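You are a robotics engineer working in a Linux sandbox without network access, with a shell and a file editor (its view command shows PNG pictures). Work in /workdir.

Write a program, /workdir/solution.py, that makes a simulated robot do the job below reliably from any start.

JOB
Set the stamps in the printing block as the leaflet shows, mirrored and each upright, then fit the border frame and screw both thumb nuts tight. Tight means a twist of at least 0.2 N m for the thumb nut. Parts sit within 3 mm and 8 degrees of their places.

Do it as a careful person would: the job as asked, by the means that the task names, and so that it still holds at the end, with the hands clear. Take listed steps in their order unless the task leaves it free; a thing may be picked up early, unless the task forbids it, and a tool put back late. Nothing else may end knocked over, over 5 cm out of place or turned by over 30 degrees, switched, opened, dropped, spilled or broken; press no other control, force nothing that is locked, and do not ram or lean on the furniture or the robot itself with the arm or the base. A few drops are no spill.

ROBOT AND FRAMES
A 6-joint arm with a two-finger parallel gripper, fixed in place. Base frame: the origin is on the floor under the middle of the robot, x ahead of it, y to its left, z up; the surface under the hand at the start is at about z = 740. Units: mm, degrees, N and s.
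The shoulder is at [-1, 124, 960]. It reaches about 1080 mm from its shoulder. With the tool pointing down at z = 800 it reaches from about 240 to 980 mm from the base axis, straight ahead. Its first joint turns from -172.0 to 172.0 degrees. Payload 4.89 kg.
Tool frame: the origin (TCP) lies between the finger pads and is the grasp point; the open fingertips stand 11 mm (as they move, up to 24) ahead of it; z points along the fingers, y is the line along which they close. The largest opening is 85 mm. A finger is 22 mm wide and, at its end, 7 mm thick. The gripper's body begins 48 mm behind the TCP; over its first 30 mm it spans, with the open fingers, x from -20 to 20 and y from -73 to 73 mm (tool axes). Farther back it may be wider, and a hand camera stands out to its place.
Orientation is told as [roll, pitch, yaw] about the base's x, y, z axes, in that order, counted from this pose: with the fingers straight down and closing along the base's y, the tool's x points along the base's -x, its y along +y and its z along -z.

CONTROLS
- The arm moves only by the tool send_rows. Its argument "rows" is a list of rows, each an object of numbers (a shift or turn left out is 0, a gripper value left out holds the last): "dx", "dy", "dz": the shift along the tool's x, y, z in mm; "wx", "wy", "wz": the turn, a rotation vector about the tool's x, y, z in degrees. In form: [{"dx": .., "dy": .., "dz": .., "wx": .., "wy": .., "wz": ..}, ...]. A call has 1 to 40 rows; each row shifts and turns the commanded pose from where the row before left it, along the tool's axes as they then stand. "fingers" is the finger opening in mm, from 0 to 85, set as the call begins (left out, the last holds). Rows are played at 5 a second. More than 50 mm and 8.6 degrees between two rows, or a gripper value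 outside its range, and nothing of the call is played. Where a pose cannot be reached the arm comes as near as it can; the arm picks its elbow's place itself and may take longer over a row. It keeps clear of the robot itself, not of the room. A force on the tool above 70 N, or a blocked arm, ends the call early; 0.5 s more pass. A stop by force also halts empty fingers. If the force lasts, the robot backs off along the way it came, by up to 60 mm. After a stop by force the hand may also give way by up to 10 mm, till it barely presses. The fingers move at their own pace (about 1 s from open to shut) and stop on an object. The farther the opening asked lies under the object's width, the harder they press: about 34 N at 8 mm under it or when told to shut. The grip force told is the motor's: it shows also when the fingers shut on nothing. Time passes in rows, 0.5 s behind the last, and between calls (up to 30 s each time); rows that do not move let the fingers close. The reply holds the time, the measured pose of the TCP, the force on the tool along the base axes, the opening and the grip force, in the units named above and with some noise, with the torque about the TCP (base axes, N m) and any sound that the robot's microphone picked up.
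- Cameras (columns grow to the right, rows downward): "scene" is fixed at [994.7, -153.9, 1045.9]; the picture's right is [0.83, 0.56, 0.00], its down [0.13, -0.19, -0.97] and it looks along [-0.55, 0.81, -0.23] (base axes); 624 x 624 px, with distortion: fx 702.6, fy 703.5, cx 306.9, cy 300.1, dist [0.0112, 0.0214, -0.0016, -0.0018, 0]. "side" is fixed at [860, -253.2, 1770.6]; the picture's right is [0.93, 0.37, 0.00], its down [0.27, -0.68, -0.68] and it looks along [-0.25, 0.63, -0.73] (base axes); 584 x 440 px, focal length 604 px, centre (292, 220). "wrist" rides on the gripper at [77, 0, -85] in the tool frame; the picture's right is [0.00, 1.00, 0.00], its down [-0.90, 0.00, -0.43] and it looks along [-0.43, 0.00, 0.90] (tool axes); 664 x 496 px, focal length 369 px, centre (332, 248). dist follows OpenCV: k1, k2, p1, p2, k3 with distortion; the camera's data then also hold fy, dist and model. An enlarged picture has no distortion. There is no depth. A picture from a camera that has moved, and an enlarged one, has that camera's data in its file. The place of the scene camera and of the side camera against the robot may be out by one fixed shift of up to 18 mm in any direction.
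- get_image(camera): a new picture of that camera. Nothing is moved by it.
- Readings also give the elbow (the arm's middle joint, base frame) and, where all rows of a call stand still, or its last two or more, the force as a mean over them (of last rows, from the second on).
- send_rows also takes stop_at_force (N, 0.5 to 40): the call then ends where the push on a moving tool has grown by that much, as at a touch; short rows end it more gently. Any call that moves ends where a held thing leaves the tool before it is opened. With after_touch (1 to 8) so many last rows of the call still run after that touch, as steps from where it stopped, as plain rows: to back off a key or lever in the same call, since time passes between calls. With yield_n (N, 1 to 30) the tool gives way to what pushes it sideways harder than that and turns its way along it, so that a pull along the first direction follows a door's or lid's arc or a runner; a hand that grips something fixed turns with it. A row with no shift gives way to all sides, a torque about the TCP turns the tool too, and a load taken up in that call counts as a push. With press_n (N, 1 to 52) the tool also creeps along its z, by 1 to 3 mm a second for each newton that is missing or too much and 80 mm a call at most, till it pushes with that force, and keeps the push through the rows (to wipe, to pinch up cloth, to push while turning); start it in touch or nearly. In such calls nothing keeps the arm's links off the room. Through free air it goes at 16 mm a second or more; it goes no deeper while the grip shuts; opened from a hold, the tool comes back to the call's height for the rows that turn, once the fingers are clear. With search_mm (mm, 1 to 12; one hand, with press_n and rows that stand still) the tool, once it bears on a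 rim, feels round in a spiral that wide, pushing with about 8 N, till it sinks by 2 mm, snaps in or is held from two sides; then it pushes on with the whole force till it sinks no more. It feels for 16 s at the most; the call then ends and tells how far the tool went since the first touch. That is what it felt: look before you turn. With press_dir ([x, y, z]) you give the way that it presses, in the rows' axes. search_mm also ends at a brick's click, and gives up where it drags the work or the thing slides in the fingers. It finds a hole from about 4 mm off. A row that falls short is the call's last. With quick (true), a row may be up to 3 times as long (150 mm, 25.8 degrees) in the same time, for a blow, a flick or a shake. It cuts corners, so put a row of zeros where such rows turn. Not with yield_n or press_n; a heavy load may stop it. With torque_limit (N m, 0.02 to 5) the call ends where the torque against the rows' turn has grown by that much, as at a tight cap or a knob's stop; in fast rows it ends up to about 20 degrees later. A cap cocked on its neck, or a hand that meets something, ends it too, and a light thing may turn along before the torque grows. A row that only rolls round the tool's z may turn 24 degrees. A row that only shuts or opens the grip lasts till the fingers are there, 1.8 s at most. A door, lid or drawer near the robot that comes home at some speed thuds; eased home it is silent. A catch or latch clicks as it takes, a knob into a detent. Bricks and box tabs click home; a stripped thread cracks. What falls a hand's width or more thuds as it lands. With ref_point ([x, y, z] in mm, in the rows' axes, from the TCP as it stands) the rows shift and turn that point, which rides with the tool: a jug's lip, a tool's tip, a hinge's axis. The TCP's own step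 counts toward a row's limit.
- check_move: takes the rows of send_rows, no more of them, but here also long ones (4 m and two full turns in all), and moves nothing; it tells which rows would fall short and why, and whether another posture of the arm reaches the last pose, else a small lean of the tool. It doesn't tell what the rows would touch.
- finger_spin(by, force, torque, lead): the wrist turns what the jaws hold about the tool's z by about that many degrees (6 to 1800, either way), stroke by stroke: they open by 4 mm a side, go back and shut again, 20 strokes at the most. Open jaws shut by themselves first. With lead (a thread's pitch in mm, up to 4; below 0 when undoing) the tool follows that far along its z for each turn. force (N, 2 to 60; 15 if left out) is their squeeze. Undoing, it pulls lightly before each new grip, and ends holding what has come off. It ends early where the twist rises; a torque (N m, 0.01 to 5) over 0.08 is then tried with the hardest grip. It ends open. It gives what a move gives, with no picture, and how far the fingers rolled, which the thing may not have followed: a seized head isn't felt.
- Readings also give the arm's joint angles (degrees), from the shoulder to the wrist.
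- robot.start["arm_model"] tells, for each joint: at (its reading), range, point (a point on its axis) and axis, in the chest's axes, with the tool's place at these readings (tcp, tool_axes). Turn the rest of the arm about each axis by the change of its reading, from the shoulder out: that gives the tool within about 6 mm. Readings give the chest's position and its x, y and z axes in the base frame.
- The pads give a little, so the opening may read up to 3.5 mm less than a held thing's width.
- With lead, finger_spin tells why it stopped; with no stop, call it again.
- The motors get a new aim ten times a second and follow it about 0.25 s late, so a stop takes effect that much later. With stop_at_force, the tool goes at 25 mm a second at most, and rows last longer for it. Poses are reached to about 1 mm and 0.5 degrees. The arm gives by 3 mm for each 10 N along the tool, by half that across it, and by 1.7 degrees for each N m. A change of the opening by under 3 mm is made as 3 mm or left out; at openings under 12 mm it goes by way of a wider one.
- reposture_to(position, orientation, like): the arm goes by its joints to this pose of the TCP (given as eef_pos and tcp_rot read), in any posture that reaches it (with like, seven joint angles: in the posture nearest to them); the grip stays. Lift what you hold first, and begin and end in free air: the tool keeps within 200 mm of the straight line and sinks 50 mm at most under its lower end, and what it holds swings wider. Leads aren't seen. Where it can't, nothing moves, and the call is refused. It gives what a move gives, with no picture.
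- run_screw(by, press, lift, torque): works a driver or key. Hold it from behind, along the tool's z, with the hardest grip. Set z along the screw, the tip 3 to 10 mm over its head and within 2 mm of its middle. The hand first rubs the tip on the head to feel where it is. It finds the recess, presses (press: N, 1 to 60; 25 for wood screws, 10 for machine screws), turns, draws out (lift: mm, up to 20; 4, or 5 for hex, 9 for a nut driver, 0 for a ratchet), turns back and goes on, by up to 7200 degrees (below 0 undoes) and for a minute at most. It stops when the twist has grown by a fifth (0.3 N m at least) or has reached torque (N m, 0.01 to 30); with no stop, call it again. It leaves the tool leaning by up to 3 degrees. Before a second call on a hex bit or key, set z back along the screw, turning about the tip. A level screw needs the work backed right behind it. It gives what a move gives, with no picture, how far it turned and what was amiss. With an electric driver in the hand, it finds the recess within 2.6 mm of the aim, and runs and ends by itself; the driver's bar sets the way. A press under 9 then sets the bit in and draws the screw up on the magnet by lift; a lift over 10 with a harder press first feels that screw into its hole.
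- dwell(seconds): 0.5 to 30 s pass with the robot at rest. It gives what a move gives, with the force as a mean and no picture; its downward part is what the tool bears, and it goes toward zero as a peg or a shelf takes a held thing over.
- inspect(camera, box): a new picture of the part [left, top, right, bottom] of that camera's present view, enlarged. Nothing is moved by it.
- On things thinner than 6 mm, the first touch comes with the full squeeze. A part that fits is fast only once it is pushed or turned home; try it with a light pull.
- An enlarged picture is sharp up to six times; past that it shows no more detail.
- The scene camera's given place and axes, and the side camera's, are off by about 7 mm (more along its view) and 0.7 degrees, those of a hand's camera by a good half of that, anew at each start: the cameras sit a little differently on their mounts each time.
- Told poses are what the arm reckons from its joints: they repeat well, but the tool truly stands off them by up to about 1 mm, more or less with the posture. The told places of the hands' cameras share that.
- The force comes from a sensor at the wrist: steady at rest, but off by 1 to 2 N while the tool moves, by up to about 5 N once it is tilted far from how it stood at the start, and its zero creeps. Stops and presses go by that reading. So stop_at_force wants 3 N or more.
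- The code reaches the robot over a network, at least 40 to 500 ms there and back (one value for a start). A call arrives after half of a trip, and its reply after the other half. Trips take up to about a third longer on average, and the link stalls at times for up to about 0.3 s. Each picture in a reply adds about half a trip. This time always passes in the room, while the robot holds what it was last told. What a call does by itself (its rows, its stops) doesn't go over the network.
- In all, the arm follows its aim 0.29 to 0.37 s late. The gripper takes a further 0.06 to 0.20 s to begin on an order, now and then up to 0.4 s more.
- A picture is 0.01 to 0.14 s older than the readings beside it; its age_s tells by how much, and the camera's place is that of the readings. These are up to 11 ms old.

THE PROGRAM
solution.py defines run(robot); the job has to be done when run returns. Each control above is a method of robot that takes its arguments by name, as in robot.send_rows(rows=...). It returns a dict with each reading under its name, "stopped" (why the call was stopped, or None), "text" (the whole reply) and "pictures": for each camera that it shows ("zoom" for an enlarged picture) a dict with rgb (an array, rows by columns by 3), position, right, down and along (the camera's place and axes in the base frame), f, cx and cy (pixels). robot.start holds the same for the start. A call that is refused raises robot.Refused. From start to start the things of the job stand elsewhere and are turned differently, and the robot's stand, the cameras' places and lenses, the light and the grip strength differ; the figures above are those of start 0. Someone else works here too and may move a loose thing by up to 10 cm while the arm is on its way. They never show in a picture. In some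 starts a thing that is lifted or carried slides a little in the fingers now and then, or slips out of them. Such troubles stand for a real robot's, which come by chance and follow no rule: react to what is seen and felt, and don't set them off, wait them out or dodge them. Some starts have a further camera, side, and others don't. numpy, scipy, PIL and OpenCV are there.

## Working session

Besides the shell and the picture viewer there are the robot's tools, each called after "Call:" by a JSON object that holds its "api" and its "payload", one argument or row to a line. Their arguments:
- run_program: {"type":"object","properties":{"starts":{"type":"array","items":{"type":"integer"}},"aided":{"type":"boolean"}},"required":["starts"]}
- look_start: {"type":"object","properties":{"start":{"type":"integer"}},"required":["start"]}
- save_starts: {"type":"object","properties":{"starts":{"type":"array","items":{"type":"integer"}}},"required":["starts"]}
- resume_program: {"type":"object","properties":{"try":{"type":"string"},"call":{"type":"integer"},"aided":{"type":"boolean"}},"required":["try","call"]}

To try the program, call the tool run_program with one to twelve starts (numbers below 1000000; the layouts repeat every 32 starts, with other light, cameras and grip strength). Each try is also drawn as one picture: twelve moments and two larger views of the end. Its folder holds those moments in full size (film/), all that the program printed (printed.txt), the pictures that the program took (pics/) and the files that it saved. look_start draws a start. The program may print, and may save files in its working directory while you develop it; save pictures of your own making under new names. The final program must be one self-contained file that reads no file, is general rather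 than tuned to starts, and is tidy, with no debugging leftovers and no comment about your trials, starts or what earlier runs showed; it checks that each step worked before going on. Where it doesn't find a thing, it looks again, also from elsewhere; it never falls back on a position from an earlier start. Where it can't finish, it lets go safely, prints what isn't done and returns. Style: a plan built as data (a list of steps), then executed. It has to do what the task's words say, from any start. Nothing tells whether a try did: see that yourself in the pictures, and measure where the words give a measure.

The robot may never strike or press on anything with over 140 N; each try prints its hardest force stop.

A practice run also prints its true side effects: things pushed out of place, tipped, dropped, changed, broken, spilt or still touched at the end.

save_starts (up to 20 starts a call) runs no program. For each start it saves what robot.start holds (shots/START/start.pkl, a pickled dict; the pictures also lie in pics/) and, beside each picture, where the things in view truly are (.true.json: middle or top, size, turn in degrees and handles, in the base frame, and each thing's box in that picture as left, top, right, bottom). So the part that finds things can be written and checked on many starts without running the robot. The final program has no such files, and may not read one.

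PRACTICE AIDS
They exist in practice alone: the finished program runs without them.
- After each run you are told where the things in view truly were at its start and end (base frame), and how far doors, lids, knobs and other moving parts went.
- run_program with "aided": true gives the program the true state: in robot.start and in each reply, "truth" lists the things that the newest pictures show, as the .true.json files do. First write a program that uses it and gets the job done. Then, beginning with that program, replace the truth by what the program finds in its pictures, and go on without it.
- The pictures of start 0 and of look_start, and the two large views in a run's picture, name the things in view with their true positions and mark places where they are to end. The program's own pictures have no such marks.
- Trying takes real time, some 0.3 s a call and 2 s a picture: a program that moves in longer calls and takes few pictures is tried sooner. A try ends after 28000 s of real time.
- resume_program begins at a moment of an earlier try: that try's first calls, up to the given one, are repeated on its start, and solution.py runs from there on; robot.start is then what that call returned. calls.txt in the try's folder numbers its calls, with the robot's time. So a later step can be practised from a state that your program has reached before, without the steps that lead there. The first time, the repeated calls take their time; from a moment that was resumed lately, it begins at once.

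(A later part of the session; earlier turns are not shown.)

```bash
cd /workdir; cat src/p1_geometry.py src/p2_fit.py
```

```text
"""Set the stamps in the printing block, fit the border frame and tighten both thumb nuts.

Units are mm, degrees and N. A pose is a 4 x 4 matrix in the base frame. Everything is found
with the wrist camera, by fitting the known shapes of the parts to the edges in its pictures.
"""
import collections
import contextlib
import functools
import itertools
import math
from dataclasses import dataclass, replace

import cv2
import numpy as np
from scipy import ndimage
from scipy.spatial.transform import Rotation

import time as _time  #DEV
_state = {"arm": None, "calls": 0}  #DEV
def tw(T): return np.r_[T[:3, 3], spin_of(T[:3, :3])]  #DEV
def note(*a):  #DEV
    f = lambda x: np.array2string(np.asarray(x), precision=1, suppress_small=True, max_line_width=200) if isinstance(x, np.ndarray) else f"{x:.2f}" if isinstance(x, float) else str(x)  #DEV
    t = _state["arm"].reading["time_s"] if _state["arm"] else 0  #DEV
    with open("log.txt", "a") as o: o.write(f"{t:.0f}s #{_state['calls']} " + " ".join(map(f, a)) + "\n")  #DEV
# ---------------------------------------------------------------- the job and its parts

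LEAFLET = ("ERA*UOY", "DETIVNI")  # rows seen from above, the block's yellow dot at bottom left
TIGHT = 0.3  # N m, with a margin over the 0.2 asked

BLOCK_SIZE = (280.0, 120.0, 14.0)
POCKET_PITCH, POCKET_ROW, POCKET_SIDE, POCKET_DEPTH = 21.6, 20.0, 19.5, 8.0
DOT_AT, DOT_RADIUS = (-119.2, -42.0), 8.2
STUD_X, STUD_RADIUS, STUD_HEIGHT, THREAD_PITCH = 119.3, 3.0, 12.0, 1.25
STAMP_SIDE, STAMP_FOOT, STAMP_WOOD, STAMP_PLATE, STAMP_TOP = 18.0, -12.0, 10.9, 12.3, 13.5
NUT_KNURL, NUT_FACE, NUT_COLLAR, NUT_BORE, NUT_FOOT, NUT_TOP = 13.2, 12.5, 8.0, 3.3, -9.2, 10.0
WALL_X, WALL_Y, WALL_THICK, WALL_HEIGHT, FRAME_HEIGHT = 89.0, 50.9, 10.0, 15.3, 16.4
TAB_END, TAB_WIDTH, TAB_THICK, TAB_HOLE = 132.2, 27.6, 3.0, 4.15
SYMMETRY = {"O": 180, "I": 180, "*": 90, "frame": 180, "nut": 15}  # turns that change nothing
BOARD_SIZE = (700.0, 330.0, 8.0)
TABLE_HEIGHT = 740.0

#GLYPHS#

# ---------------------------------------------------------------- geometry

EX, EY, UP = np.eye(3)
POINTING_DOWN = np.diag([-1.0, 1.0, -1.0])


def unit(v):
    v = np.asarray(v, float)
    return v / np.maximum(np.linalg.norm(v, axis=-1, keepdims=True), 1e-12)


def wrap(angle):
    return (angle + 180) % 360 - 180


def bearing(v):
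    return math.degrees(math.atan2(v[1], v[0]))


def level(angle):
    """The level unit vector with this bearing."""
    return np.array([math.cos(math.radians(angle)), math.sin(math.radians(angle)), 0.0])


def angle_between(a, b):
    return math.degrees(math.atan2(np.linalg.norm(np.cross(a, b)), np.dot(a, b)))


def spin(vector):
    """The turn by a rotation vector in degrees."""
    return Rotation.from_rotvec(vector, degrees=True).as_matrix()


def spin_of(rotation):
    return Rotation.from_matrix(rotation).as_rotvec(degrees=True)


def swing(a, b):
    """The shortest turn that takes direction a to direction b."""
    return spin(unit(np.cross(a, b)) * angle_between(a, b))


def rigid(at=(0, 0, 0), rotation=np.eye(3)):
    pose = np.eye(4)
    pose[:3, :3], pose[:3, 3] = rotation, at
    return pose


def inverse(pose):
    return np.linalg.inv(pose)


def placed(pose, points):
    return np.asarray(points) @ pose[:3, :3].T + pose[:3, 3]


def shifted(pose, by):
    return rigid(pose[:3, 3] + by, pose[:3, :3])


def twisted(pose, twist, axes=np.eye(3)):
    """The pose shifted by twist[:3] and turned about its origin by twist[3:]."""
    return rigid(pose[:3, 3] + axes @ twist[:3], spin(axes @ twist[3:]) @ pose[:3, :3])


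def apart(a, b):
    """Distance and angle between two poses."""
    return np.linalg.norm(a[:3, 3] - b[:3, 3]), np.linalg.norm(spin_of(a[:3, :3].T @ b[:3, :3]))


def rectangle(half_x, half_y, x=0.0, y=0.0):
    return np.array([[-1, -1], [1, -1], [1, 1], [-1, 1]]) * [half_x, half_y] + [x, y]


def circle(radius, x=0.0, y=0.0, corners=24):
    angles = np.arange(corners) * 2 * np.pi / corners
    return np.c_[np.cos(angles), np.sin(angles)] * radius * (1 + 3.3 / corners ** 2) + [x, y]


def at_height(outline, z):
    return np.c_[outline, np.full(len(outline), z)]


def centred(stop, step):
    """Evenly spaced values from -stop to stop, with zero among them."""
    return np.linspace(-stop, stop, 2 * round(stop / step) + 1)


# ---------------------------------------------------------------- shapes

ANY, REDDER, YELLOWER, LIGHTER = np.zeros(3), unit([2, -1, -1]), unit([1, 1, -2]), unit([1, 1, 1])
EDGE = np.dtype([("at", float, 3), ("along", float, 3), ("faces", float, (2, 3)),
                 ("round", bool), ("tint", float, 3), ("relief", float)])


def edge(a, b, step, faces=(UP, UP), is_round=False, tint=ANY, relief=0.0, trim=0.0):
    """Points on the edge a-b between two faces; tint is the change of colour towards its right."""
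    length = np.linalg.norm(b - a)
    count = max(1, round((length - 2 * trim) / step))
    places = trim + (np.arange(count) + 0.5) / count * (length - 2 * trim)
    points = np.zeros(count, EDGE)
    points["at"], points["along"] = a + places[:, None] * unit(b - a), unit(b - a)
    points["faces"], points["round"], points["tint"], points["relief"] = faces, is_round, tint, relief
    return points


def marking(outline, z, step, outside=ANY, relief=0.0, trim=0.0):
    """The edge points of a figure on an upward face, its outline running anticlockwise."""
    ring = at_height(outline, z)
    return np.concatenate([edge(a, b, step, tint=outside, relief=relief, trim=trim)
                           for a, b in zip(ring, np.roll(ring, -1, 0))])


class Prism:
    """A convex outline, drawn out along z."""

    def __init__(self, outline, low, high):
        self.low, self.high = at_height(outline, low), at_height(outline, high)
        self.corners = np.vstack([self.low, self.high])
        self.sides = unit(np.cross(np.roll(self.low, -1, 0) - self.low, UP))
        self.normals = np.vstack([self.sides, UP, -UP])
        self.offsets = np.r_[(self.sides * self.low).sum(1), high, -low]

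    def edges(self, step, trim=0.0):
        is_round, parts = len(self.sides) > 4, []
        for k, side in enumerate(self.sides):
            following = (k + 1) % len(self.sides)
            parts.append(edge(self.high[k], self.high[following], step, (side, UP), trim=trim))
            parts.append(edge(self.low[k], self.low[following], step, (side, -UP), trim=trim))
            if np.linalg.norm(self.high[k] - self.low[k]) > 2 * trim + step / 2:
                parts.append(edge(self.low[k], self.high[k], step, (side, self.sides[k - 1]),
                                  is_round, trim=trim))
        return np.concatenate(parts)

    def hides(self, points, eye, grown):
        """Which points lie behind the prism, grown by so much, as seen from the eye."""
        depth = self.offsets + grown - points @ self.normals.T
        rate = (eye - points) @ self.normals.T
        crossing = depth / np.where(abs(rate) < 1e-9, 1e-9, rate)
        enters = np.where(rate <= -1e-9, crossing, 0).max(1)
        leaves = np.where(rate > -1e-9, crossing, 1).min(1)
        return np.maximum(enters, 0) < np.minimum(leaves, 1)


class Shape:
    def __init__(self, solids, edges=()):
        self.solids = solids
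        self.edges = np.concatenate(edges) if len(edges) else np.zeros(0, EDGE)
        self.corners = np.vstack([solid.corners for solid in solids])
        self.radius = np.linalg.norm(self.corners, axis=1).max()


def assembly(members):
    """One shape out of (shape, pose) pairs that all stand upright."""
    solids, edges = [], []
    for shape, pose in members:
        for solid in shape.solids:
            low, high = placed(pose, solid.low), placed(pose, solid.high)
            solids.append(Prism(high[:, :2], low[:, 2].mean(), high[:, 2].mean()))
        points = shape.edges[::1 + 2 * (shape.radius < 30)].copy()
        points["at"] = placed(pose, points["at"])
        for field in ("along", "faces"):
            points[field] = points[field] @ pose[:3, :3].T
        edges.append(points)
    return Shape(solids, edges)


def pocket_centre(row, column):
    return (column - 3) * POCKET_PITCH, POCKET_ROW * (1 - 2 * row)


def block_shape(plain=False):
    """Origin: the middle of the top face. A plain block has only its rim."""
    outline = rectangle(BLOCK_SIZE[0] / 2, BLOCK_SIZE[1] / 2)
    slab = Prism(outline, -BLOCK_SIZE[2], 0)
    if plain:
        return Shape([slab], [marking(outline, 0, 5, unit(REDDER + YELLOWER), BLOCK_SIZE[2], trim=10)])
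    studs = [Prism(circle(STUD_RADIUS, x, corners=8), 0, STUD_HEIGHT) for x in (-STUD_X, STUD_X)]
    rim = slab.edges(8, trim=10)
    pockets = [marking(rectangle(POCKET_SIDE / 2, POCKET_SIDE / 2, *pocket_centre(row, column)),
                       0, 5, LIGHTER, trim=2) for row in range(2) for column in range(7)]
    dot = marking(circle(DOT_RADIUS, *DOT_AT), 0, 3, -YELLOWER)
    return Shape([slab, *studs], [rim[rim["at"][:, 2] == 0], dot, *pockets])


def frame_shape():
    """Origin: the middle of the underside."""
    half, solids, edges = WALL_THICK / 2, [], []
    for sign in (-1, 1):
        solids += [Prism(rectangle(WALL_X + half, half, 0, sign * WALL_Y), 0, WALL_HEIGHT),
                   Prism(rectangle(half, WALL_Y + half, sign * WALL_X, 0), 0, WALL_HEIGHT)]
        tab = rectangle((TAB_END - WALL_X) / 2, TAB_WIDTH / 2, sign * (TAB_END + WALL_X) / 2)
        solids.append(Prism(tab, 0, TAB_THICK))
        edges += [marking(tab, TAB_THICK, 4, trim=3),
                  marking(circle(TAB_HOLE, sign * STUD_X, corners=12), TAB_THICK, 3)]
        line = rectangle(WALL_X + sign * 2.5, WALL_Y + sign * 2.5)[::sign]
        edges.append(marking(line, FRAME_HEIGHT, 4, -REDDER, FRAME_HEIGHT - WALL_HEIGHT, trim=3))
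    return Shape(solids, edges)


def board_shape():
    """Origin: the middle of the top face."""
    outline = rectangle(BOARD_SIZE[0] / 2, BOARD_SIZE[1] / 2)
    return Shape([Prism(outline, -BOARD_SIZE[2], 0)], [marking(outline, 0, 8, REDDER, BOARD_SIZE[2], 10)])


def glyph_outlines(letter):
    return [np.array(ring.split(), float).reshape(-1, 2) / 10 for ring in GLYPHS[letter].split("/")]


def stamp_shape(letter=None):
    """Origin: the middle of the body; z runs towards the letter and y towards the letter's head.

    Without a letter it is a plain box whose ends are alike.
    """
    outline = rectangle(STAMP_SIDE / 2, STAMP_SIDE / 2)
    body = Prism(outline, STAMP_FOOT, -STAMP_FOOT)
    if letter is None:
        return Shape([body], [Prism(outline, STAMP_FOOT + 0.3, -STAMP_FOOT - 0.3).edges(2, trim=1.5)])
    wood = Prism(outline, STAMP_FOOT + 1.2, STAMP_WOOD).edges(2, trim=1.5)
    return Shape([body], [wood[wood["at"][:, 2] < STAMP_WOOD - 0.01], marking(0.967 * outline, STAMP_PLATE, 2, trim=1.5),
                          *[marking(ring, STAMP_TOP, 1.2, -REDDER, STAMP_TOP - STAMP_PLATE) for ring in glyph_outlines(letter)]])


def nut_shape():
    """Origin: where head and collar meet; z runs towards the head."""
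    knurl, collar = Prism(circle(NUT_KNURL), 1, NUT_TOP - 1), Prism(circle(NUT_COLLAR), NUT_FOOT, 0)
    outline = knurl.edges(2.5)
    outline["round"] = True
    upper, lower = [np.concatenate([marking(circle(NUT_FACE), face, 2.5), marking(circle(NUT_BORE, corners=12), mouth, 2, LIGHTER)])
                    for face, mouth in ((NUT_TOP, NUT_TOP), (0, -NUT_FOOT))]
    for field in ("at", "along", "faces"):
        lower[field] *= [1, -1, -1]
    return Shape([knurl, Prism(circle(NUT_FACE), 0, NUT_TOP), collar], [outline, collar.edges(2.5), upper, lower])


def fingertip(opening):
    """How far the fingertips stand ahead of the TCP."""
    return float(np.interp(opening, [0, 18, 30, 50, 85], [24.3, 24.2, 23.5, 20.9, 11.0]))


def hand_shape(opening):
    """The palm and the fingers, in the tool frame."""
    tip, gap = fingertip(opening), opening / 2
    solids = [Prism(rectangle(20, 66), -80, -48)]
    for sign in (-1, 1):
        solids += [Prism(rectangle(11, 3.5, 0, sign * (gap + 3.5)), tip - 38, tip),
                   Prism(rectangle(11, 7, 0, sign * (gap + 7)), tip - 38, tip - 6),
                   Prism(rectangle(20, 17, 0, sign * (gap + 17)), -48, tip - 38)]
    return Shape(solids)


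HAND_BODY = Shape([Prism(rectangle(21, 16, 82.5), -121, -86), Prism(rectangle(12, 20, -46), -125, -85),
                   Prism(rectangle(38, 45), -125, -70), Prism(circle(42, corners=8), -200, -105)])
CAMERA_MOUNT = rigid((77, 0, -85), spin(EY * -25.49) @ spin(UP * 90))
BLOCK, BLOCK_RIM = block_shape(), block_shape(plain=True)
BOARD, FRAME, NUT = board_shape(), frame_shape(), nut_shape()
STAMPS = {letter: stamp_shape(letter) for letter in (None, *GLYPHS)}


@dataclass(eq=False)
class Thing:
    kind: str
    shape: Shape
    pose: np.ndarray
    letter: str = None
    step: "Step" = None  # the step that fitted it; a loose thing has none
    seat: np.ndarray = None  # where it was fitted, in the block's frame

    @property
    def at(self):
        return self.pose[:3, 3]

    @property
    def axis(self):
        return self.pose[:3, 2]


# ---------------------------------------------------------------- fitting shapes to pictures

class Lens:
    """Holds the pose of the true wrist camera in the frame of the told one."""
    error = np.eye(4)


class View:
    """A picture from the wrist camera."""

    def __init__(self, picture, lens, opening):
        self.told = rigid(picture["position"], np.array([picture[axis] for axis in ("right", "down", "along")]).T)
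        self.lens, self.focal = lens, picture["f"]
        self.centre = np.array([picture["cx"], picture["cy"]]) - 0.5
        self.size = np.array(picture["rgb"].shape[1::-1])
        self.colour = cv2.GaussianBlur(np.log(picture["rgb"].astype(np.float32) + 16), (0, 0), 0.8)
        self.tool = self.told @ inverse(CAMERA_MOUNT)
        self.hand = hand_shape(opening)

    @property
    def pose(self):
        return self.told @ self.lens.error

    @property
    def eye(self):
        return self.pose[:3, 3]

    def project(self, points):
        local = placed(inverse(self.pose), points)
        return local[..., :2] / np.maximum(local[..., 2:], 1e-3) * self.focal + self.centre

    def sample(self, points):
        """The logarithm of the colours seen at a grid of points."""
        pixels = self.project(points).astype(np.float32)
        return cv2.remap(self.colour, pixels, None, cv2.INTER_LINEAR, borderMode=cv2.BORDER_REPLICATE)

    def frames(self, points, border=4):
        pixels = self.project(points)
        return ((pixels > border) & (pixels < self.size - 1 - border)).all(-1)

    def shows(self, points, others=()):
        """Which points are in the picture and not behind the hand or other things."""
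        seen, eye = self.frames(points), self.eye
        rays = unit(points - eye)
        for shape, pose in [(self.hand, self.tool)] + [(thing.shape, thing.pose) for thing in others]:
            ray = pose[:3, 3] - eye
            near = seen & (ray @ ray - (rays @ ray) ** 2 < (shape.radius + 2) ** 2)
            if near.any():
                seen[near] = ~hidden(shape, pose, points[near], eye, 0.8)
        return seen


def hidden(shape, pose, points, eye, grown):
    points, eye = placed(inverse(pose), points), placed(inverse(pose), eye)
    return np.any([solid.hides(points, eye, grown) for solid in shape.solids], 0)


def visible_edges(shape, pose, eye):
    """The shape's edge points that can be seen from the eye, in the shape's own frame."""
    local_eye = placed(inverse(pose), eye)
    rays = unit(local_eye - shape.edges["at"])
    facing = np.einsum("nfi,ni->nf", shape.edges["faces"], rays)
    keep = np.where(shape.edges["round"], facing.prod(1) < 0, facing.max(1) > 0.1)
    points = shape.edges[keep].copy()
    flank_seen = (np.cross(points["along"], UP) * rays[keep]).sum(1) > 0
    points["at"] -= np.outer(points["relief"] * flank_seen, UP)
    return points[~hidden(shape, np.eye(4), points["at"], local_eye, -0.3)]


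def measure_edges(view, shape, pose, others, reach):
    """For each edge point: its place, the way across it, and the offset and contrast of the edge seen."""
    points = visible_edges(shape, pose, view.eye)
    points = points[view.shows(placed(pose, points["at"]), others)] if len(points) else points
    at, along = placed(pose, points["at"]), points["along"] @ pose[:3, :3].T
    if not len(at):
        return at, along, np.zeros(0), np.zeros(0)
    across = unit(np.cross(along, view.eye - at))
    pixel = np.linalg.norm(view.eye - at, axis=1).mean() / view.focal
    reach = max(reach, 2.5 * pixel)
    step = max(0.7 * pixel, reach / 30)
    offsets = centred(reach + 2 * step, step)
    step = offsets[1] - offsets[0]
    line = at[:, None] + offsets[:, None] * across[:, None]
    profile = np.mean([view.sample(line + k * max(0.2, pixel) * along[:, None]) for k in (-2, -1, 0, 1, 2)], 0)
    blur = max(1.0, reach / step / 12)
    slope = 3.2 * blur * ndimage.gaussian_filter1d(profile, blur, axis=1, order=1, mode="nearest")
    contrast = np.where(points["tint"].any(1)[:, None], np.einsum("nki,ni->nk", slope, points["tint"]),
                        np.linalg.norm(slope, axis=2))
    before, here, after = contrast[:, :-2], contrast[:, 1:-1], contrast[:, 2:]
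    peaks = np.where((here > before) & (here >= after), np.maximum(here, 0), 0)
    best = (np.sqrt(peaks) * np.exp(-(offsets[1:-1] / reach) ** 2)).argmax(1)
    rows = np.arange(len(at))
    before, here, after = before[rows, best], here[rows, best], after[rows, best]
    fine = np.clip(0.5 * (after - before) / np.maximum(2 * here - before - after, 1e-6), -0.5, 0.5)
    return at, across, offsets[best + 1] + fine * step, peaks[rows, best]


FREE = (20, 20, 20, 20, 20, 20)
ASKEW = (3, 3, 3, 10, 10, 10)
RESTING = (20, 20, 0.1, 0.1, 0.1, 20)
LEVEL = (20, 20, 1e-3, 1e-4, 1e-4, 20)


def refine(shape, pose, views, reaches, freedom=FREE, others=(), axes=np.eye(3), calibrate=False):
    """Moves the pose, within its freedom, till the shape's edges meet those in the views.

    Each view may be a little off by itself. With calibrate, the lens is fitted too.
    Returns the pose and the share of the edge points in view that found their edge.
    """
    lens, start, lens_start = views[0].lens, pose, views[0].lens.error
    play = (0.25, 0.25, 0.25, 0.02, 0.02, 0.02) if len(views) > 1 else (1e-3,) * 6
    spread = np.r_[freedom, (15, 15, 15, 1, 1, 1) if calibrate else (1e-4,) * 6, play * len(views)]
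    x, share = np.zeros(len(spread)), 0.0
    for reach in reaches:
        slopes, offsets, weights = [], [], []
        for k, view in enumerate(views):
            own = slice(12 + 6 * k, 18 + 6 * k)
            at, across, offset, contrast = measure_edges(view, shape, twisted(pose, x[own]), others, reach)
            turning = np.radians(np.cross(at - pose[:3, 3], across))
            slope, camera = np.zeros((len(at), len(x))), view.pose[:3, :3]
            slope[:, :6] = np.c_[across @ axes, turning @ axes]
            slope[:, 6:12] = -np.c_[across @ camera, np.radians(np.cross(at - view.eye, across)) @ camera]
            slope[:, own] = np.c_[across, turning]
            slopes.append(slope)
            offsets.append(offset)
            weights.append(np.clip(contrast / 0.04 - 0.6, 0, 1))
        slope, offset, weight = np.vstack(slopes), np.concatenate(offsets), np.concatenate(weights)
        if weight.sum() < 10:
            return pose, 0.0
        change = np.zeros(len(x))
        for scale in np.geomspace(reach / 2, max(0.15, reach / 6), 6):
            trust = weight / (1 + ((offset - slope @ change) / scale) ** 2) ** 2 / 0.3 ** 2
            change = np.linalg.solve(slope.T @ (trust[:, None] * slope) + np.diag(spread ** -2.0),
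                                     slope.T @ (trust * offset) - x / spread ** 2)
        x += change
        pose = twisted(start, x[:6], axes)
        if calibrate:
            lens.error = twisted(lens_start, x[6:12], lens_start[:3, :3])
        share = float(np.mean(weight * np.exp(-((offset - slope @ change) / max(0.5, reach / 2)) ** 2)))
    return pose, share
```

```bash
cd /workdir; cat src/p3_find.py
```

```text
# ---------------------------------------------------------------- finding things

class Grid:
    """A level raster round a centre, its rows along y and its columns along x."""

    def __init__(self, centre, half, step):
        self.step, self.corner = step, np.array(centre[:2]) - half
        self.xy = np.stack(np.meshgrid(*[c + np.arange(0, 2 * half, step) for c in self.corner]), -1)
        self.size = len(self.xy)

    def points(self, z):
        return np.dstack([self.xy, np.full(self.xy.shape[:2], z)])

    def cells(self, points):
        """Row and column of each point."""
        index = np.clip(np.rint((points[..., :2] - self.corner) / self.step).astype(int), 0, self.size - 1)
        return index[..., 1], index[..., 0]

    def hull(self, points):
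        """The points' convex hull, in sixteenths of a cell."""
        return cv2.convexHull(((points[:, :2] - self.corner) / self.step * 16).astype(np.int32))

    def covered(self, points, margin=0.0):
        """The cells within a margin of the points' convex hull."""
        hull = self.hull(points)
        mask = cv2.fillConvexPoly(np.zeros((self.size, self.size), np.uint8), hull, 1, shift=4)
        if margin:
            cv2.polylines(mask, [hull], True, 1, max(1, round(2 * margin / self.step)), shift=4)
        return mask > 0

    def seen_by(self, view, z):
        coarse = self.points(z)[::6, ::6]
        seen = view.shows(coarse.reshape(-1, 3)).reshape(coarse.shape[:2])
        seen = ndimage.binary_erosion(seen, np.ones((3, 3)), border_value=1)
        return np.roll(seen.repeat(6, 0).repeat(6, 1), (-3, -3), (0, 1))[:self.size, :self.size]

    def mosaic(self, views, z):
        """The colours of the plane at this height, each from the view that sees it most steeply."""
        points = self.points(z)
        colour, best = np.zeros(points.shape, np.float32), np.zeros(points.shape[:2])
        for view in views:
            steepness = unit(view.eye - points)[..., 2] * self.seen_by(view, z)
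            better = steepness > best
            colour[better], best[better] = view.sample(points)[better], steepness[better]
        return colour, best > 0


def redness(colour):
    return colour[..., 0] - colour[..., 1]


def yellowness(colour):
    return colour[..., 1] - colour[..., 2]


def best_matches(grid, feature, outline, rim, count=1):
    """Where a figure is strongest in the feature against the rim round it: (x, y, bearing) each."""
    patch = Grid((0, 0), grid.step * math.ceil((np.linalg.norm(outline, axis=1).max() + rim) / grid.step), grid.step)
    bearings, responses = np.arange(0, 180, 3), []
    for angle in bearings:
        corners = at_height(outline, 0) @ spin(UP * angle).T
        inside = patch.covered(corners)
        if rim < 10:
            inside = patch.covered(corners, 3) & ~ndimage.binary_erosion(inside)
        around = ndimage.binary_dilation(inside, iterations=round(rim / grid.step)) & ~inside
        kernel = (inside / inside.sum() - around / around.sum()).astype(np.float32)
        responses.append(cv2.filter2D(feature.astype(np.float32), -1, kernel, borderType=cv2.BORDER_CONSTANT))
    strength, which, found = np.max(responses, 0), np.argmax(responses, 0), []
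    for _ in range(count):
        cell = np.unravel_index(strength.argmax(), strength.shape)
        found.append((*grid.xy[cell], bearings[which[cell]]))
        strength[np.linalg.norm(grid.xy - grid.xy[cell], axis=2) < 80] = -np.inf
    return found


def facing_views(views, point, count, half=0.0):
    """The views that show all within a distance of a point in most detail."""
    def detail(view):
        ray = view.eye - point
        return view.focal * ray[2] / (ray @ ray)
    return sorted((v for v in views if v.shows(point + at_height(circle(half, corners=6), 0)).all()), key=detail, reverse=True)[:count]


def dot_contrast(pose, views):
    """How much yellower the place of the block's dot is than the opposite corner."""
    contrasts = []
    for sign in (1, -1):
        spots = placed(pose, at_height(sign * circle(DOT_RADIUS / 3, *DOT_AT), 0))
        seen = [yellowness(view.sample(spots[None])).mean() for view in facing_views(views, spots.mean(0), 3)]
        contrasts.append(np.median(seen) if seen else 0.3)
    return contrasts[0] - contrasts[1]


def find_block(views, centre, half, calibrate=False):
    """The block's pose and how well it fits."""
    z, lens = TABLE_HEIGHT + BOARD_SIZE[2] + BLOCK_SIZE[2], views[0].lens
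    grid = Grid(centre, half, 4.0)
    colour, seen = grid.mosaic(views, z)
    greyness = np.clip((0.35 - redness(colour) - yellowness(colour)) / 0.2, -1, 1) * seen

    def best_fit(guesses, stages):
        fits, lens_error = [], lens.error
        for pose in guesses:
            lens.error = lens_error
            for shape, reaches in stages:
                if dot_contrast(pose, views) < -0.1:
                    pose = pose @ rigid(rotation=spin(UP * 180))
                pose, share = refine(shape, pose, views, reaches, (15, 15, 6, 4, 4, 5), calibrate=calibrate)
            fits.append((pose, share, lens.error))
        pose, share, lens.error = max(fits, key=lambda fit: fit[1])
        return pose, share

    matches = best_matches(grid, greyness, rectangle(BLOCK_SIZE[0] / 2, BLOCK_SIZE[1] / 2), 25, 3)
    stages = [(BLOCK_RIM, (16, 12, 10, 8, 6, 4)), (BLOCK, (6, 4, 3, 2, 2)), (BLOCK, (3, 2, 1.2, 0.8, 0.8))]
    pose, _ = best_fit([rigid((x, y, z), spin(UP * angle)) for x, y, angle in matches], stages)
    return best_fit([pose @ rigid(EX * POCKET_PITCH * k) for k in range(-3, 4)], stages[2:])  # the pockets repeat


def find_board(views, grid, grey, others):
    """The pose of the pale board that the work lies on, its y pointing away from the robot."""
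    z = TABLE_HEIGHT + BOARD_SIZE[2]
    colour, seen = grid.mosaic(views, z)
    red, yellow = redness(colour - grey), yellowness(colour - grey)
    wood = seen & (red > 0.14) & (yellow > 0.15) & (yellow < 0.55)
    paleness = np.clip(np.mean(np.percentile(red[wood], (20, 80))) - red, -0.06, 0.06) * wood
    x, y, angle = best_matches(grid, paleness, rectangle(BOARD_SIZE[0] / 2, BOARD_SIZE[1] / 2), 40)[0]
    pose = rigid((x, y, z), spin(UP * (angle if level(angle + 90)[:2] @ (x, y) > 0 else angle + 180)))
    pose, _ = refine(BOARD, pose, views, (20, 14, 10, 6), LEVEL, others)
    return refine(BOARD, pose, views, (4, 3), LEVEL, others)


def find_frame(views, grid, allowed, z):
    """The frame's pose and how well it fits; z is the height that it lies at."""
    colour, seen = grid.mosaic(views, z + FRAME_HEIGHT)
    red = np.where(seen & allowed, redness(colour) - yellowness(colour) / 2, 0.1)
    fits = []
    for x, y, angle in best_matches(grid, red, rectangle(WALL_X, WALL_Y), 8, 2):
        pose = rigid((x, y, z), spin(UP * angle))
        fits.append(refine(FRAME, pose, views, (8, 6, 4, 3, 2, 1.2), (9, 9, 6, 3, 3, 4)))
    return max(fits, key=lambda fit: fit[1])


def find_cloth(views, grid, grey, z):
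    """The cells that the yellow cloth covers: those that no view sees bare."""
    points, yellow, bare = grid.points(z), np.zeros(grid.xy.shape[:2]), np.zeros(grid.xy.shape[:2])
    for view in views:
        seen, is_yellow = grid.seen_by(view, z), yellowness(view.sample(points) - grey) > 0.55
        is_yellow = ndimage.binary_fill_holes(is_yellow & seen)
        yellow += is_yellow
        bare += seen & ~is_yellow
    size = round(36 / grid.step)
    disc = cv2.getStructuringElement(cv2.MORPH_ELLIPSE, (size, size))
    cloth = ndimage.binary_fill_holes((yellow > 0) & (bare <= yellow / 4))
    return cv2.morphologyEx(cloth.astype(np.uint8), cv2.MORPH_OPEN, disc) > 0


def busy_spots(views, grid, allowed, known, z):
    """Places with edges that the known things don't explain, the plainest cases first."""
    points, maps = grid.points(z), []
    for view in views:
        seen = grid.seen_by(view, z) & (unit(view.eye - points)[..., 2] > 0.6)
        colour = cv2.GaussianBlur(view.sample(points), (0, 0), 0.7)
        edges = np.linalg.norm(np.concatenate(np.gradient(colour, axis=(0, 1)), 2), axis=2)
        counted = seen & allowed
        for thing in known:
            for solid in thing.shape.solids:
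                rays = placed(thing.pose, solid.corners) - view.eye
                shadow = view.eye + rays * (z - view.eye[2]) / rays[:, 2:]
                behind = grid.covered(shadow, 3)
                if thing.kind == "board":
                    behind &= ~ndimage.binary_erosion(behind, iterations=round(10 / grid.step))
                counted &= ~behind
        busy = cv2.GaussianBlur((np.clip(edges / 0.07 - 0.7, 0, 1) * counted).astype(np.float32), (0, 0), 7 / grid.step)
        maps.append(np.where(ndimage.minimum_filter(seen, round(16 / grid.step)), busy, np.inf))
    maps = np.sort(maps, 0)
    count = np.isfinite(maps).sum(0)
    busy = np.where(count > 0, np.take_along_axis(maps, (count // 3)[None], 0)[0], 0)
    peaks = (busy == ndimage.maximum_filter(busy, round(20 / grid.step))) & (busy > 0.03)
    return points[peaks][np.argsort(-busy[peaks])]


class EdgeMap:
    """How strongly edges of each of eight directions run through the part of a view round a point."""
    GRAIN = 0.75

    def __init__(self, view, centre, half):
        self.view, self.size = view, round(2 * half / self.GRAIN)
        self.zoom = np.linalg.norm(view.eye - centre) / view.focal / self.GRAIN
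        self.corner = view.project(centre) * self.zoom - self.size / 2
        smooth = cv2.GaussianBlur(view.colour, (0, 0), 0.5 / self.zoom)
        patch = cv2.warpAffine(smooth, np.c_[np.eye(2) * self.zoom, -self.corner], (self.size,) * 2,
                               borderMode=cv2.BORDER_REPLICATE)
        down, right = np.gradient(patch, axis=(0, 1))
        change = np.array([np.linalg.norm(down * math.cos(a) - right * math.sin(a), axis=2)
                           for a in np.arange(8) * np.pi / 8])
        across = np.maximum(change - np.roll(change, 4, 0), 0)
        self.strength = ndimage.gaussian_filter(across / (across + 0.03), (0, 0.8, 0.8)).astype(np.float32)

    def support(self, shape, pose, shifts):
        """The mean edge strength along the shape's edges, for each shift of the pose."""
        points = visible_edges(shape, pose, self.view.eye)
        at = placed(pose, points["at"])
        pixels = self.view.project(at)
        runs = self.view.project(at + points["along"] @ pose[:3, :3].T) - pixels
        direction = np.rint(np.arctan2(runs[:, 1], runs[:, 0]) * 8 / np.pi).astype(int) % 8
        moves = self.view.project(pose[:3, 3] + shifts) - self.view.project(pose[:3, 3])
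        cells = ((pixels * self.zoom - self.corner + 0.5).astype(np.float32)
                 + (moves * self.zoom).astype(np.float32)[:, None]).astype(np.int32).clip(0, self.size - 1)
        return self.strength[direction, cells[..., 1], cells[..., 0]].mean(1)


def attitudes(kind, askew):
    """Groups of turns in which a loose part may rest: flat on a face, or leaning in any way."""
    def turns(tilts, bearings, rolls=(0,)):
        return [Rotation.from_euler("ZYZ", angles, degrees=True).as_matrix()
                for angles in itertools.product(bearings, tilts, rolls)]
    if kind == "nut" and askew:
        return [turns([tilt], range(0, 360, 20)) for tilt in (18, 36, 54, 72, 108, 126, 144, 162)]
    if kind == "nut":
        return [turns([0], [0]), turns([180], [0]), turns([90], range(0, 360, 12))]
    if askew:
        return [turns([tilt], range(0, 360, step), range(0, 90, 15))
                for tilt, step in ((16, 45), (34, 30), (54, 20), (72, 18), (90, 18))]
    return [turns([0], range(0, 90, 6)), turns([90], range(0, 180, 6))]


def search_part(kind, views, centre, reach, floors, others, askew):
    """Fits of a stamp's body or a nut near the centre, one for each way of resting on the floors."""
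    shape = NUT if kind == "nut" else STAMPS[None]
    maps = [EdgeMap(view, centre, reach + 35) for view in views]
    steps = centred(reach, 2.0 if askew else 1.5)
    heights = np.arange(min(floors), max(floors) + 5, 3) if askew else floors
    fits = []
    for group, levels in itertools.product(attitudes(kind, askew), [heights] if askew else [[z] for z in heights]):
        shifts, guesses = np.array(list(itertools.product(steps, steps, np.subtract(levels, levels[0])))), []
        for rotation in group:
            pose = rigid((*centre[:2], levels[0] - (shape.corners @ rotation[2]).min()), rotation)
            support = sum(edge_map.support(shape, pose, shifts) for edge_map in maps)
            guesses.append((support.max(), shifted(pose, shifts[support.argmax()])))
        pose = max(guesses, key=lambda guess: guess[0])[1]
        fits.append(refine(shape, pose, views, (2.5, 2, 1.5, 1), ASKEW if askew else RESTING, others))
    fits.sort(key=lambda fit: -fit[1])
    return [Thing(kind, shape, pose) for pose, share in fits[:3] if share > max(0.3, fits[0][1] - 0.25)]


def settle_fit(part, views, others):
    """Reads a stamp's letter, lets the part lean if that fits far better, and returns how well it fits."""
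    def fitted(reaches, freedom):
        trial = replace(part, pose=refine(part.shape, part.pose, views, reaches, freedom, others)[0])
        if part.kind == "stamp":
            read_stamp(trial, views, others)
        trial.pose, share = refine(trial.shape, trial.pose, views, (1.5, 1, 1), freedom, others)
        return trial, share + 0.1 * bool(trial.letter)

    part_flat, share = fitted((1.5,), RESTING)
    part.letter, part.shape, part.pose = part_flat.letter, part_flat.shape, part_flat.pose
    leaning, leaning_share = fitted((3, 2.5, 2, 1.5), ASKEW)
    if leaning_share > share + 0.08:
        part.letter, part.shape, part.pose, share = leaning.letter, leaning.shape, leaning.pose, leaning_share - 0.08
    shown = [view.shows(placed(part.pose, visible_edges(part.shape, part.pose, view.eye)["at"]), others).mean()
             for view in views]
    return share * min(1.0, np.mean(shown) / 0.6)


def has_its_colour(part, views, grey):
    """Whether a nut looks like brass, or a stamp like wood."""
    inside = placed(part.pose, [np.vstack([0.4 * part.shape.corners, 0.8 * part.shape.corners])])
    colour = np.concatenate([view.sample(inside)[0] for view in views]) - grey
    yellow, warm = np.median(yellowness(colour)), np.percentile(redness(colour) + yellowness(colour), 60)
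    return yellow > 0.45 if part.kind == "nut" else bool(part.letter) or (yellow < 0.6 and warm > 0.3)


FACE = Grid((0, 0), 10.0, 0.25)


@functools.cache
def glyph_picture(letter, quarters):
    """A letter turned by so many quarter turns, as it shows on the raster FACE."""
    rings = [np.rint((ring @ spin(UP * 90 * quarters)[:2, :2].T - FACE.corner) / FACE.step * 16).astype(np.int32)
             for ring in glyph_outlines(letter)]
    picture = cv2.fillPoly(np.zeros((FACE.size,) * 2, np.float32), rings, 1.0, shift=4)
    return cv2.GaussianBlur(picture, (0, 0), 1.2)[7:-6, 7:-6]


def read_stamp(stamp, views, others):
    """Finds the stamp's letter and turns its frame to match. A blank end tells where the letter isn't."""
    readings = []
    for end in (stamp.pose, stamp.pose @ rigid(rotation=spin(EX * 180))):
        face, scores, weights = placed(end, FACE.points(STAMP_TOP - 0.6)), [], []
        for view in views:
            facing = unit(view.eye - face[40, 40]) @ end[:3, 2]
            if facing > 0.3 and view.shows(face[20:61:20, 20:61:20].reshape(-1, 3), others).all():
                red = redness(view.sample(face))
                inked = np.clip((np.percentile(red[12:-12, 12:-12], 90) - np.percentile(red, 15)) / 0.15 - 1, 0, 1)
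                scores.append([[inked * cv2.matchTemplate(red, glyph_picture(letter, quarters), cv2.TM_CCOEFF_NORMED).max()
                                for quarters in range(4)] for letter in GLYPHS])
                weights.append(facing ** 2)
        readings.append((end, np.average(scores, 0, weights) if scores else np.full((1, 1), 0.35)))
    end, scores = max(readings, key=lambda reading: reading[1].max())
    index, quarters = np.unravel_index(scores.argmax(), scores.shape)
    stamp.letter = list(GLYPHS)[index] if scores.max() > 0.7 else None
    stamp.shape, stamp.pose = STAMPS[stamp.letter], end @ rigid(rotation=spin(UP * 90 * quarters))
```

```bash
cd /workdir; cat src/p4_arm.py
```

```text
# ---------------------------------------------------------------- the room and the arm

class Trouble(Exception):
    """A step went otherwise than planned; it may be tried again."""


class NoWay(Trouble):
    """The hand can't be brought to a place; it hasn't moved."""


def surface_points(shape, step):
    """Points spread over the faces of a shape."""
    points = []
    for solid in shape.solids:
        low, high = solid.corners.min(0), solid.corners.max(0)
        axes = [np.linspace(a, b, 2 + int((b - a) / step)) for a, b in zip(low, high)]
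        lattice = np.stack(np.meshgrid(*axes), -1).reshape(-1, 3)
        depth = (solid.offsets - lattice @ solid.normals.T).min(1)
        points.append(lattice[(depth > -1) & (depth < step / 2)])
    return np.vstack(points)


@functools.cache
def finger_points(opening):
    return surface_points(hand_shape(opening), 4.5)


BODY_POINTS = surface_points(HAND_BODY, 10)
BALL = unit([p for p in itertools.product((-1, 0, 1), (-1, 0, 1), (-1, 0)) if any(p)])


class Linkage:
    """The arm's geometry, for the posture that it starts in."""

    def __init__(self, start):
        model, chest = start["arm_model"], np.array(start["chest position"])
        joints, axes = np.array(model["point"]) + chest, np.array(model["axis"])
        tcp, ahead, across = np.array(model["tcp"]) + chest, np.array(model["tool_axes"][2]), unit(axes[1])
        self.base, self.hand = joints[0], (tcp - joints[5]) @ ahead
        wrist = tcp - self.hand * ahead
        self.offset, self.link = (wrist - self.base) @ across, (joints[4] - wrist) @ axes[5]
        self.stretch = sum(np.linalg.norm(np.cross(joints[b] - joints[a], across)) for a, b in ((1, 3), (3, 4)))

    def radius(self, point):
        return math.hypot(*(point - self.base)[:2])

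    def wrist(self, at, ahead):
        """The wrist's centre, the normal of the arm's plane and the axis of the fifth joint."""
        centre = at - self.hand * ahead
        aside = math.degrees(math.asin(min(1, self.offset / self.radius(centre))))
        across = level(bearing(centre - self.base) - aside + 90)
        return centre, across, unit(np.cross(across, ahead))

    def roll(self, pose):
        """The angle of the last joint."""
        fifth = self.wrist(pose[:3, 3], pose[:3, 2])[2]
        return math.degrees(math.atan2(-fifth @ pose[:3, 1], fifth @ pose[:3, 0]))

    def pose(self, at, ahead, roll):
        x = spin(ahead * roll) @ self.wrist(at, ahead)[2]
        return rigid(at, np.array([x, np.cross(ahead, x), ahead]).T)

    def reaches(self, pose, spare=0.0):
        centre, across, fifth = self.wrist(pose[:3, 3], pose[:3, 2])
        span = np.linalg.norm(centre + self.link * fifth - self.offset * across - self.base)
        return (span < self.stretch - 4 - spare and abs(self.roll(pose)) < 171 - spare / 2
                and min(self.radius(centre), self.radius(pose[:3, 3])) > 280 + spare
                and abs(across @ pose[:3, 2]) < 0.85)

    def points(self, pose):
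        """Points on the undersides of the wrist's housings."""
        centre, across, fifth = self.wrist(pose[:3, 3], pose[:3, 2])
        fourth = centre + self.link * fifth
        middles = [centre, centre - 20 * fifth, fourth, fourth - self.offset * across / 2, fourth - self.offset * across]
        return (np.array(middles)[:, None] + 55 * BALL).reshape(-1, 3)


class Room:
    """What stands round the work, as a map of heights that the hand has to stay above."""
    FREE_BEYOND_BOARD, LEAFLET_HALF, LEAFLET_SLOPE, CLOTH_HEIGHT = 180, 235, 1.9, 115

    def __init__(self, board):
        self.board, self.grid = board, Grid(board[:3, 3], 680, 1.0)
        self.table = board[2, 3] - BOARD_SIZE[2]
        x, y = self.on_board(self.grid.points(0))
        behind = (y - BOARD_SIZE[1] / 2 - 4) * (abs(x) < self.LEAFLET_HALF)
        self.fixed = (self.floor(self.grid.points(0)) + np.clip(behind * self.LEAFLET_SLOPE, 0, 280)).astype(np.float32)
        self.fixed[np.maximum(abs(x) - BOARD_SIZE[0] / 2, y - BOARD_SIZE[1] / 2) > self.FREE_BEYOND_BOARD] = 3000
        self.cloth = np.zeros(self.fixed.shape, bool)
        self.furnish([])

    def on_board(self, points):
        local = placed(inverse(self.board), points)
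        return local[..., 0], local[..., 1]

    def beyond_board(self, points):
        x, y = self.on_board(points)
        return np.maximum(abs(x) - BOARD_SIZE[0] / 2, abs(y) - BOARD_SIZE[1] / 2)

    def floor(self, points):
        return self.table + BOARD_SIZE[2] * (self.beyond_board(points) < 0)

    def is_open(self, points, margin):
        """Which points lie on the board or within a margin round it, and not under the leaflet."""
        x, y = self.on_board(points)
        return (self.beyond_board(points) < margin) & ((abs(x) > self.LEAFLET_HALF - 20) | (y < BOARD_SIZE[1] / 2 + 5))

    def furnish(self, things):
        """Draws the cloth and these things into the map."""
        inward = cv2.distanceTransform(self.cloth.astype(np.uint8), cv2.DIST_L2, 5)
        heights = np.maximum(self.fixed, np.float32(self.table) + np.minimum(1.3 * inward, self.CLOTH_HEIGHT))
        drawn = np.zeros_like(heights)
        tops = []
        for thing in things:
            for solid in thing.shape.solids:
                corners = placed(thing.pose, solid.corners)
                tops += [(corners[:, 2].max() + 1.5, corners)] if thing.kind != "block" or len(corners) > 8 else []
            if thing.kind == "block":
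                for x in np.arange(-6.5, 7) * BLOCK_SIZE[0] / 14:
                    strip = placed(thing.pose, at_height(rectangle(BLOCK_SIZE[0] / 28, BLOCK_SIZE[1] / 2, x), 0))
                    tops.append((strip[:, 2].max(), strip))
        for top, corners in sorted(tops, key=lambda item: item[0]):
            cv2.fillConvexPoly(drawn, self.grid.hull(corners), float(top), shift=4)
        heights = np.maximum(heights, drawn)
        self.heights = {margin: cv2.dilate(heights, cv2.getStructuringElement(cv2.MORPH_ELLIPSE, (2 * margin + 1,) * 2))
                        for margin in (0, 2, 4, 10)}

    def free_spots(self, base, near, count=8):
        """Flat places within easy reach to set a part down on, the roomiest near this point first."""
        points = self.grid.points(0)
        floor, beyond = self.floor(points), self.beyond_board(points)
        space = cv2.distanceTransform((self.heights[0] < floor + 1).astype(np.uint8), cv2.DIST_L2, 5)
        points[..., 2] = floor
        points, beyond, space = points[::10, ::10], beyond[::10, ::10], space[::10, ::10]
        radius = np.linalg.norm((points - base)[..., :2], axis=2)
        costs = (np.maximum(65 - space, 0) / 2 + np.maximum(abs(radius - 620) - 140, 0) / 10
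                 + np.linalg.norm(points - near, axis=2) / 60)
        costs[(abs(beyond) < 28) | (beyond > 75) | (space < 30)] = np.inf
        spots = []
        while len(spots) < count and np.isfinite(costs.min()):
            cell = np.unravel_index(costs.argmin(), costs.shape)
            spots.append((costs[cell], points[cell]))
            costs[np.linalg.norm(points - points[cell], axis=2) < 45] = np.inf
        return spots

    def depth(self, points, margin):
        """How far the deepest point lies under the map, when all in it is widened by a margin."""
        return float((self.heights[margin][self.grid.cells(points)] - points[:, 2]).max())


class Arm:
    """Moves the hand and takes pictures with it."""

    def __init__(self, robot):
        self.robot, self.reading, self.linkage = robot, robot.start, Linkage(robot.start)
        self.aim, self.room = self.pose, None
        picture = robot.start["pictures"]["wrist"]
        self.lens, self.focal, self.picture_size = Lens(), picture["f"], np.array(picture["rgb"].shape[1::-1])
        self.load = np.zeros((0, 3))  # points of what is held, in the tool frame

    @property
    def pose(self):
        turn = Rotation.from_euler("xyz", self.reading["tcp_rot"], degrees=True).as_matrix()
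        return rigid(self.reading["eef_pos"], turn @ POINTING_DOWN)

    @property
    def opening(self):
        return self.reading["width"]

    def follow(self, poses, **options):
        """Sends the hand through these poses, a row each. Tells whether it got to the end."""
        for first in range(0, len(poses), 40):
            rows = []
            for pose in poses[first:first + 40]:
                step = inverse(self.aim) @ pose
                rows.append(dict(zip(("dx", "dy", "dz", "wx", "wy", "wz"), map(float, [*step[:3, 3], *spin_of(step[:3, :3])]))))
                self.aim = pose
            self.reading = self.robot.send_rows(rows=rows, **options)
            distance, angle = apart(self.pose, self.aim)
            if self.reading["stopped"] or distance > 6 or angle > 3:
                self.aim = self.pose
                return False
        return True

    def line(self, start, end, step):
        """Poses along a straight line, with the last joint kept within its range."""
        rolls = [self.linkage.roll(pose) for pose in (start, end)]
        distance, tilt = apart(start, end)[0], angle_between(start[:3, 2], end[:3, 2])
        sweep = wrap(bearing(end[:3, 3] - self.linkage.base) - bearing(start[:3, 3] - self.linkage.base))
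        count = max(1, math.ceil(distance / step), math.ceil(math.hypot(rolls[1] - rolls[0] - sweep, tilt) / 7))
        while True:
            poses = [self.linkage.pose(start[:3, 3] * (1 - t) + end[:3, 3] * t, unit(start[:3, 2] * (1 - t) + end[:3, 2] * t),
                                       rolls[0] * (1 - t) + rolls[1] * t) for t in np.linspace(0, 1, count + 1)]
            if all(apart(a, b)[1] < 8.4 for a, b in zip(poses, poses[1:])):
                return poses[1:]
            count += 1 + count // 8

    def shortfall(self, pose, opening):
        """How far the hand must rise from this pose to be well clear of everything."""
        if self.room is None:
            return 0.0
        hand = placed(pose, np.vstack([finger_points(round(opening)), BODY_POINTS, self.load]))
        return self.room.depth(np.vstack([hand, self.linkage.points(pose)]), 10) + 15

    def route(self, goal, opening):
        """Rows to the goal: up, across above everything and down; by way of open space if need be."""
        ways = [[self.aim, goal]]
        if self.room:
            hub = self.linkage.base + 560 * level(bearing(self.room.board[:3, 3] - self.linkage.base))
            ways.append([self.aim, *[self.linkage.pose(hub, end[:3, 2], self.linkage.roll(end)) for end in ways[0]], goal])
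        for way in ways:
            height = min(self.aim[2, 3], goal[2, 3])
            for _ in range(4):
                stops = [shifted(pose, UP * (height - pose[2, 3] if 0 < k < len(way) - 1 else max(0, height - pose[2, 3])))
                         for k, pose in enumerate(way)]
                across = [stops[0]] + [pose for a, b in zip(stops, stops[1:]) for pose in self.line(a, b, 45)]
                lacking = [(self.shortfall(pose, opening), pose[2, 3]) for pose in across]
                needed = max([z + lack for lack, z in lacking if lack > 0], default=None)
                if needed is None and all(map(self.linkage.reaches, across[1:])):
                    rise, sink = [self.line(a, b, 30) + [b] if apart(a, b)[0] > 0.1 else []
                                  for a, b in ((self.aim, stops[0]), (stops[-1], goal))]
                    return rise + across[1:] + [stops[-1]] + sink
                if needed is None or needed > self.room.table + 380:
                    break
                height = needed + 3
        raise NoWay("there is no clear way for the hand")

    def travel(self, goal, fingers=None):
        options = {} if fingers is None else {"fingers": float(fingers)}
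        if not self.follow(self.route(goal, max(self.opening, fingers or 0)) + [goal], **options):
            raise Trouble(f"the hand stopped on its way ({self.reading['stopped']})")

    def settle(self, goal):
        """A short move that ends within half a millimetre of the goal, as a rule."""
        self.follow(self.line(self.aim, goal, 10) + [goal])
        for _ in range(3):
            distance, angle = apart(self.pose, goal)
            if distance < 0.55 and angle < 0.5:
                break
            error = goal[:3, 3] - self.pose[:3, 3], spin_of(goal[:3, :3] @ self.pose[:3, :3].T) * (angle >= 0.5)
            self.follow([twisted(self.aim, 0.8 * np.concatenate(error))] * 2)
        self.aim = goal

    def feel(self, by, step=1.2, force=4.0):
        """Moves slowly by this shift. Tells whether the hand touched something on the way."""
        return not self.follow(self.line(self.aim, shifted(self.aim, by), step), stop_at_force=force)

    def back_off(self, by):
        """Moves out into free air by this shift."""
        start = shifted(self.aim, unit(by) * min(12.0, np.linalg.norm(by) / 2))
        self.follow(self.line(self.aim, start, 3) + self.line(start, shifted(self.aim, by), 10))
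        self.aim = self.pose

    def as_read(self, pose, view):
        """A tool pose worked out from the latest view, in terms of the arm's own readings."""
        return self.pose @ inverse(view.tool) @ pose

    def grip(self, opening):
        self.follow([self.aim] * 3, fingers=float(opening))

    def spin_fingers(self, **options):
        self.reading = self.robot.finger_spin(**options)
        self.aim = self.pose

    def view(self, box=None):
        """A picture, enlarged to a box if one is given."""
        if box is None:
            picture = self.robot.get_image(camera="wrist")["pictures"]["wrist"]
        else:
            picture = self.robot.inspect(camera="wrist", box=[float(side) for side in box])["pictures"]["zoom"]
        return View(picture, self.lens, self.opening)

    def pixel(self, pose, point):
        """Where a point shows with the hand at a pose, and the pixels there to a millimetre."""
        local = placed(inverse(pose @ CAMERA_MOUNT @ self.lens.error), point)
        scale = self.focal / max(local[2], 1e-3)
        return local[:2] * scale + self.picture_size / 2, scale

    def close_up(self, point, half):
        """An enlarged picture of all within a distance of the point."""
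        centre, scale = self.pixel(self.pose, point)
        extent = self.picture_size / 2 / np.clip(self.picture_size[1] / 2 / (half * scale), 1, 6)
        centre = np.clip(centre, extent, self.picture_size - extent)
        return self.view([*(centre - extent), *(centre + extent)])

    def face(self, point, offset, heading=None):
        """Brings the camera to the point plus the offset, or as near as it gets, with the point in view.

        Without a heading the hand turns as little as it can.
        """
        inward = unit((self.linkage.base - point) * [1, 1, 0])
        leans = [np.eye(3)] + [spin(level(way) * tilt) for tilt in (18, 36) for way in range(0, 360, 45)]
        turns = [self.aim[:3, :3]] + [lean @ spin(UP * yaw) @ POINTING_DOWN for lean in leans for yaw in range(0, 360, 15)]
        wanted = self.aim[:3, :3] if heading is None else spin(UP * heading) @ POINTING_DOWN
        for retreat in (0, 40, 80, 130, 200):
            eye, choices = point + offset + retreat * (inward + UP / 3), []
            for turn in turns:
                pose = rigid(eye - turn @ CAMERA_MOUNT[:3, 3], turn)
                miss = abs(self.pixel(pose, point)[0] / self.picture_size - (0.5, 0.33)) / (0.36, 0.2)
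                if miss.max() < 1:
                    effort = abs(self.linkage.roll(pose) - self.linkage.roll(self.aim)) * (heading is None)
                    choices.append((effort + 2 * angle_between(turn[:, 2], -UP) + apart(pose, rigid(rotation=wanted))[1], pose))
            for _, pose in sorted(choices, key=lambda choice: choice[0]):
                if self.linkage.reaches(pose, 10) and self.shortfall(pose, self.opening) <= 0:
                    with contextlib.suppress(NoWay):
                        return self.travel(pose)
        raise NoWay("the camera can't get a view there")
```

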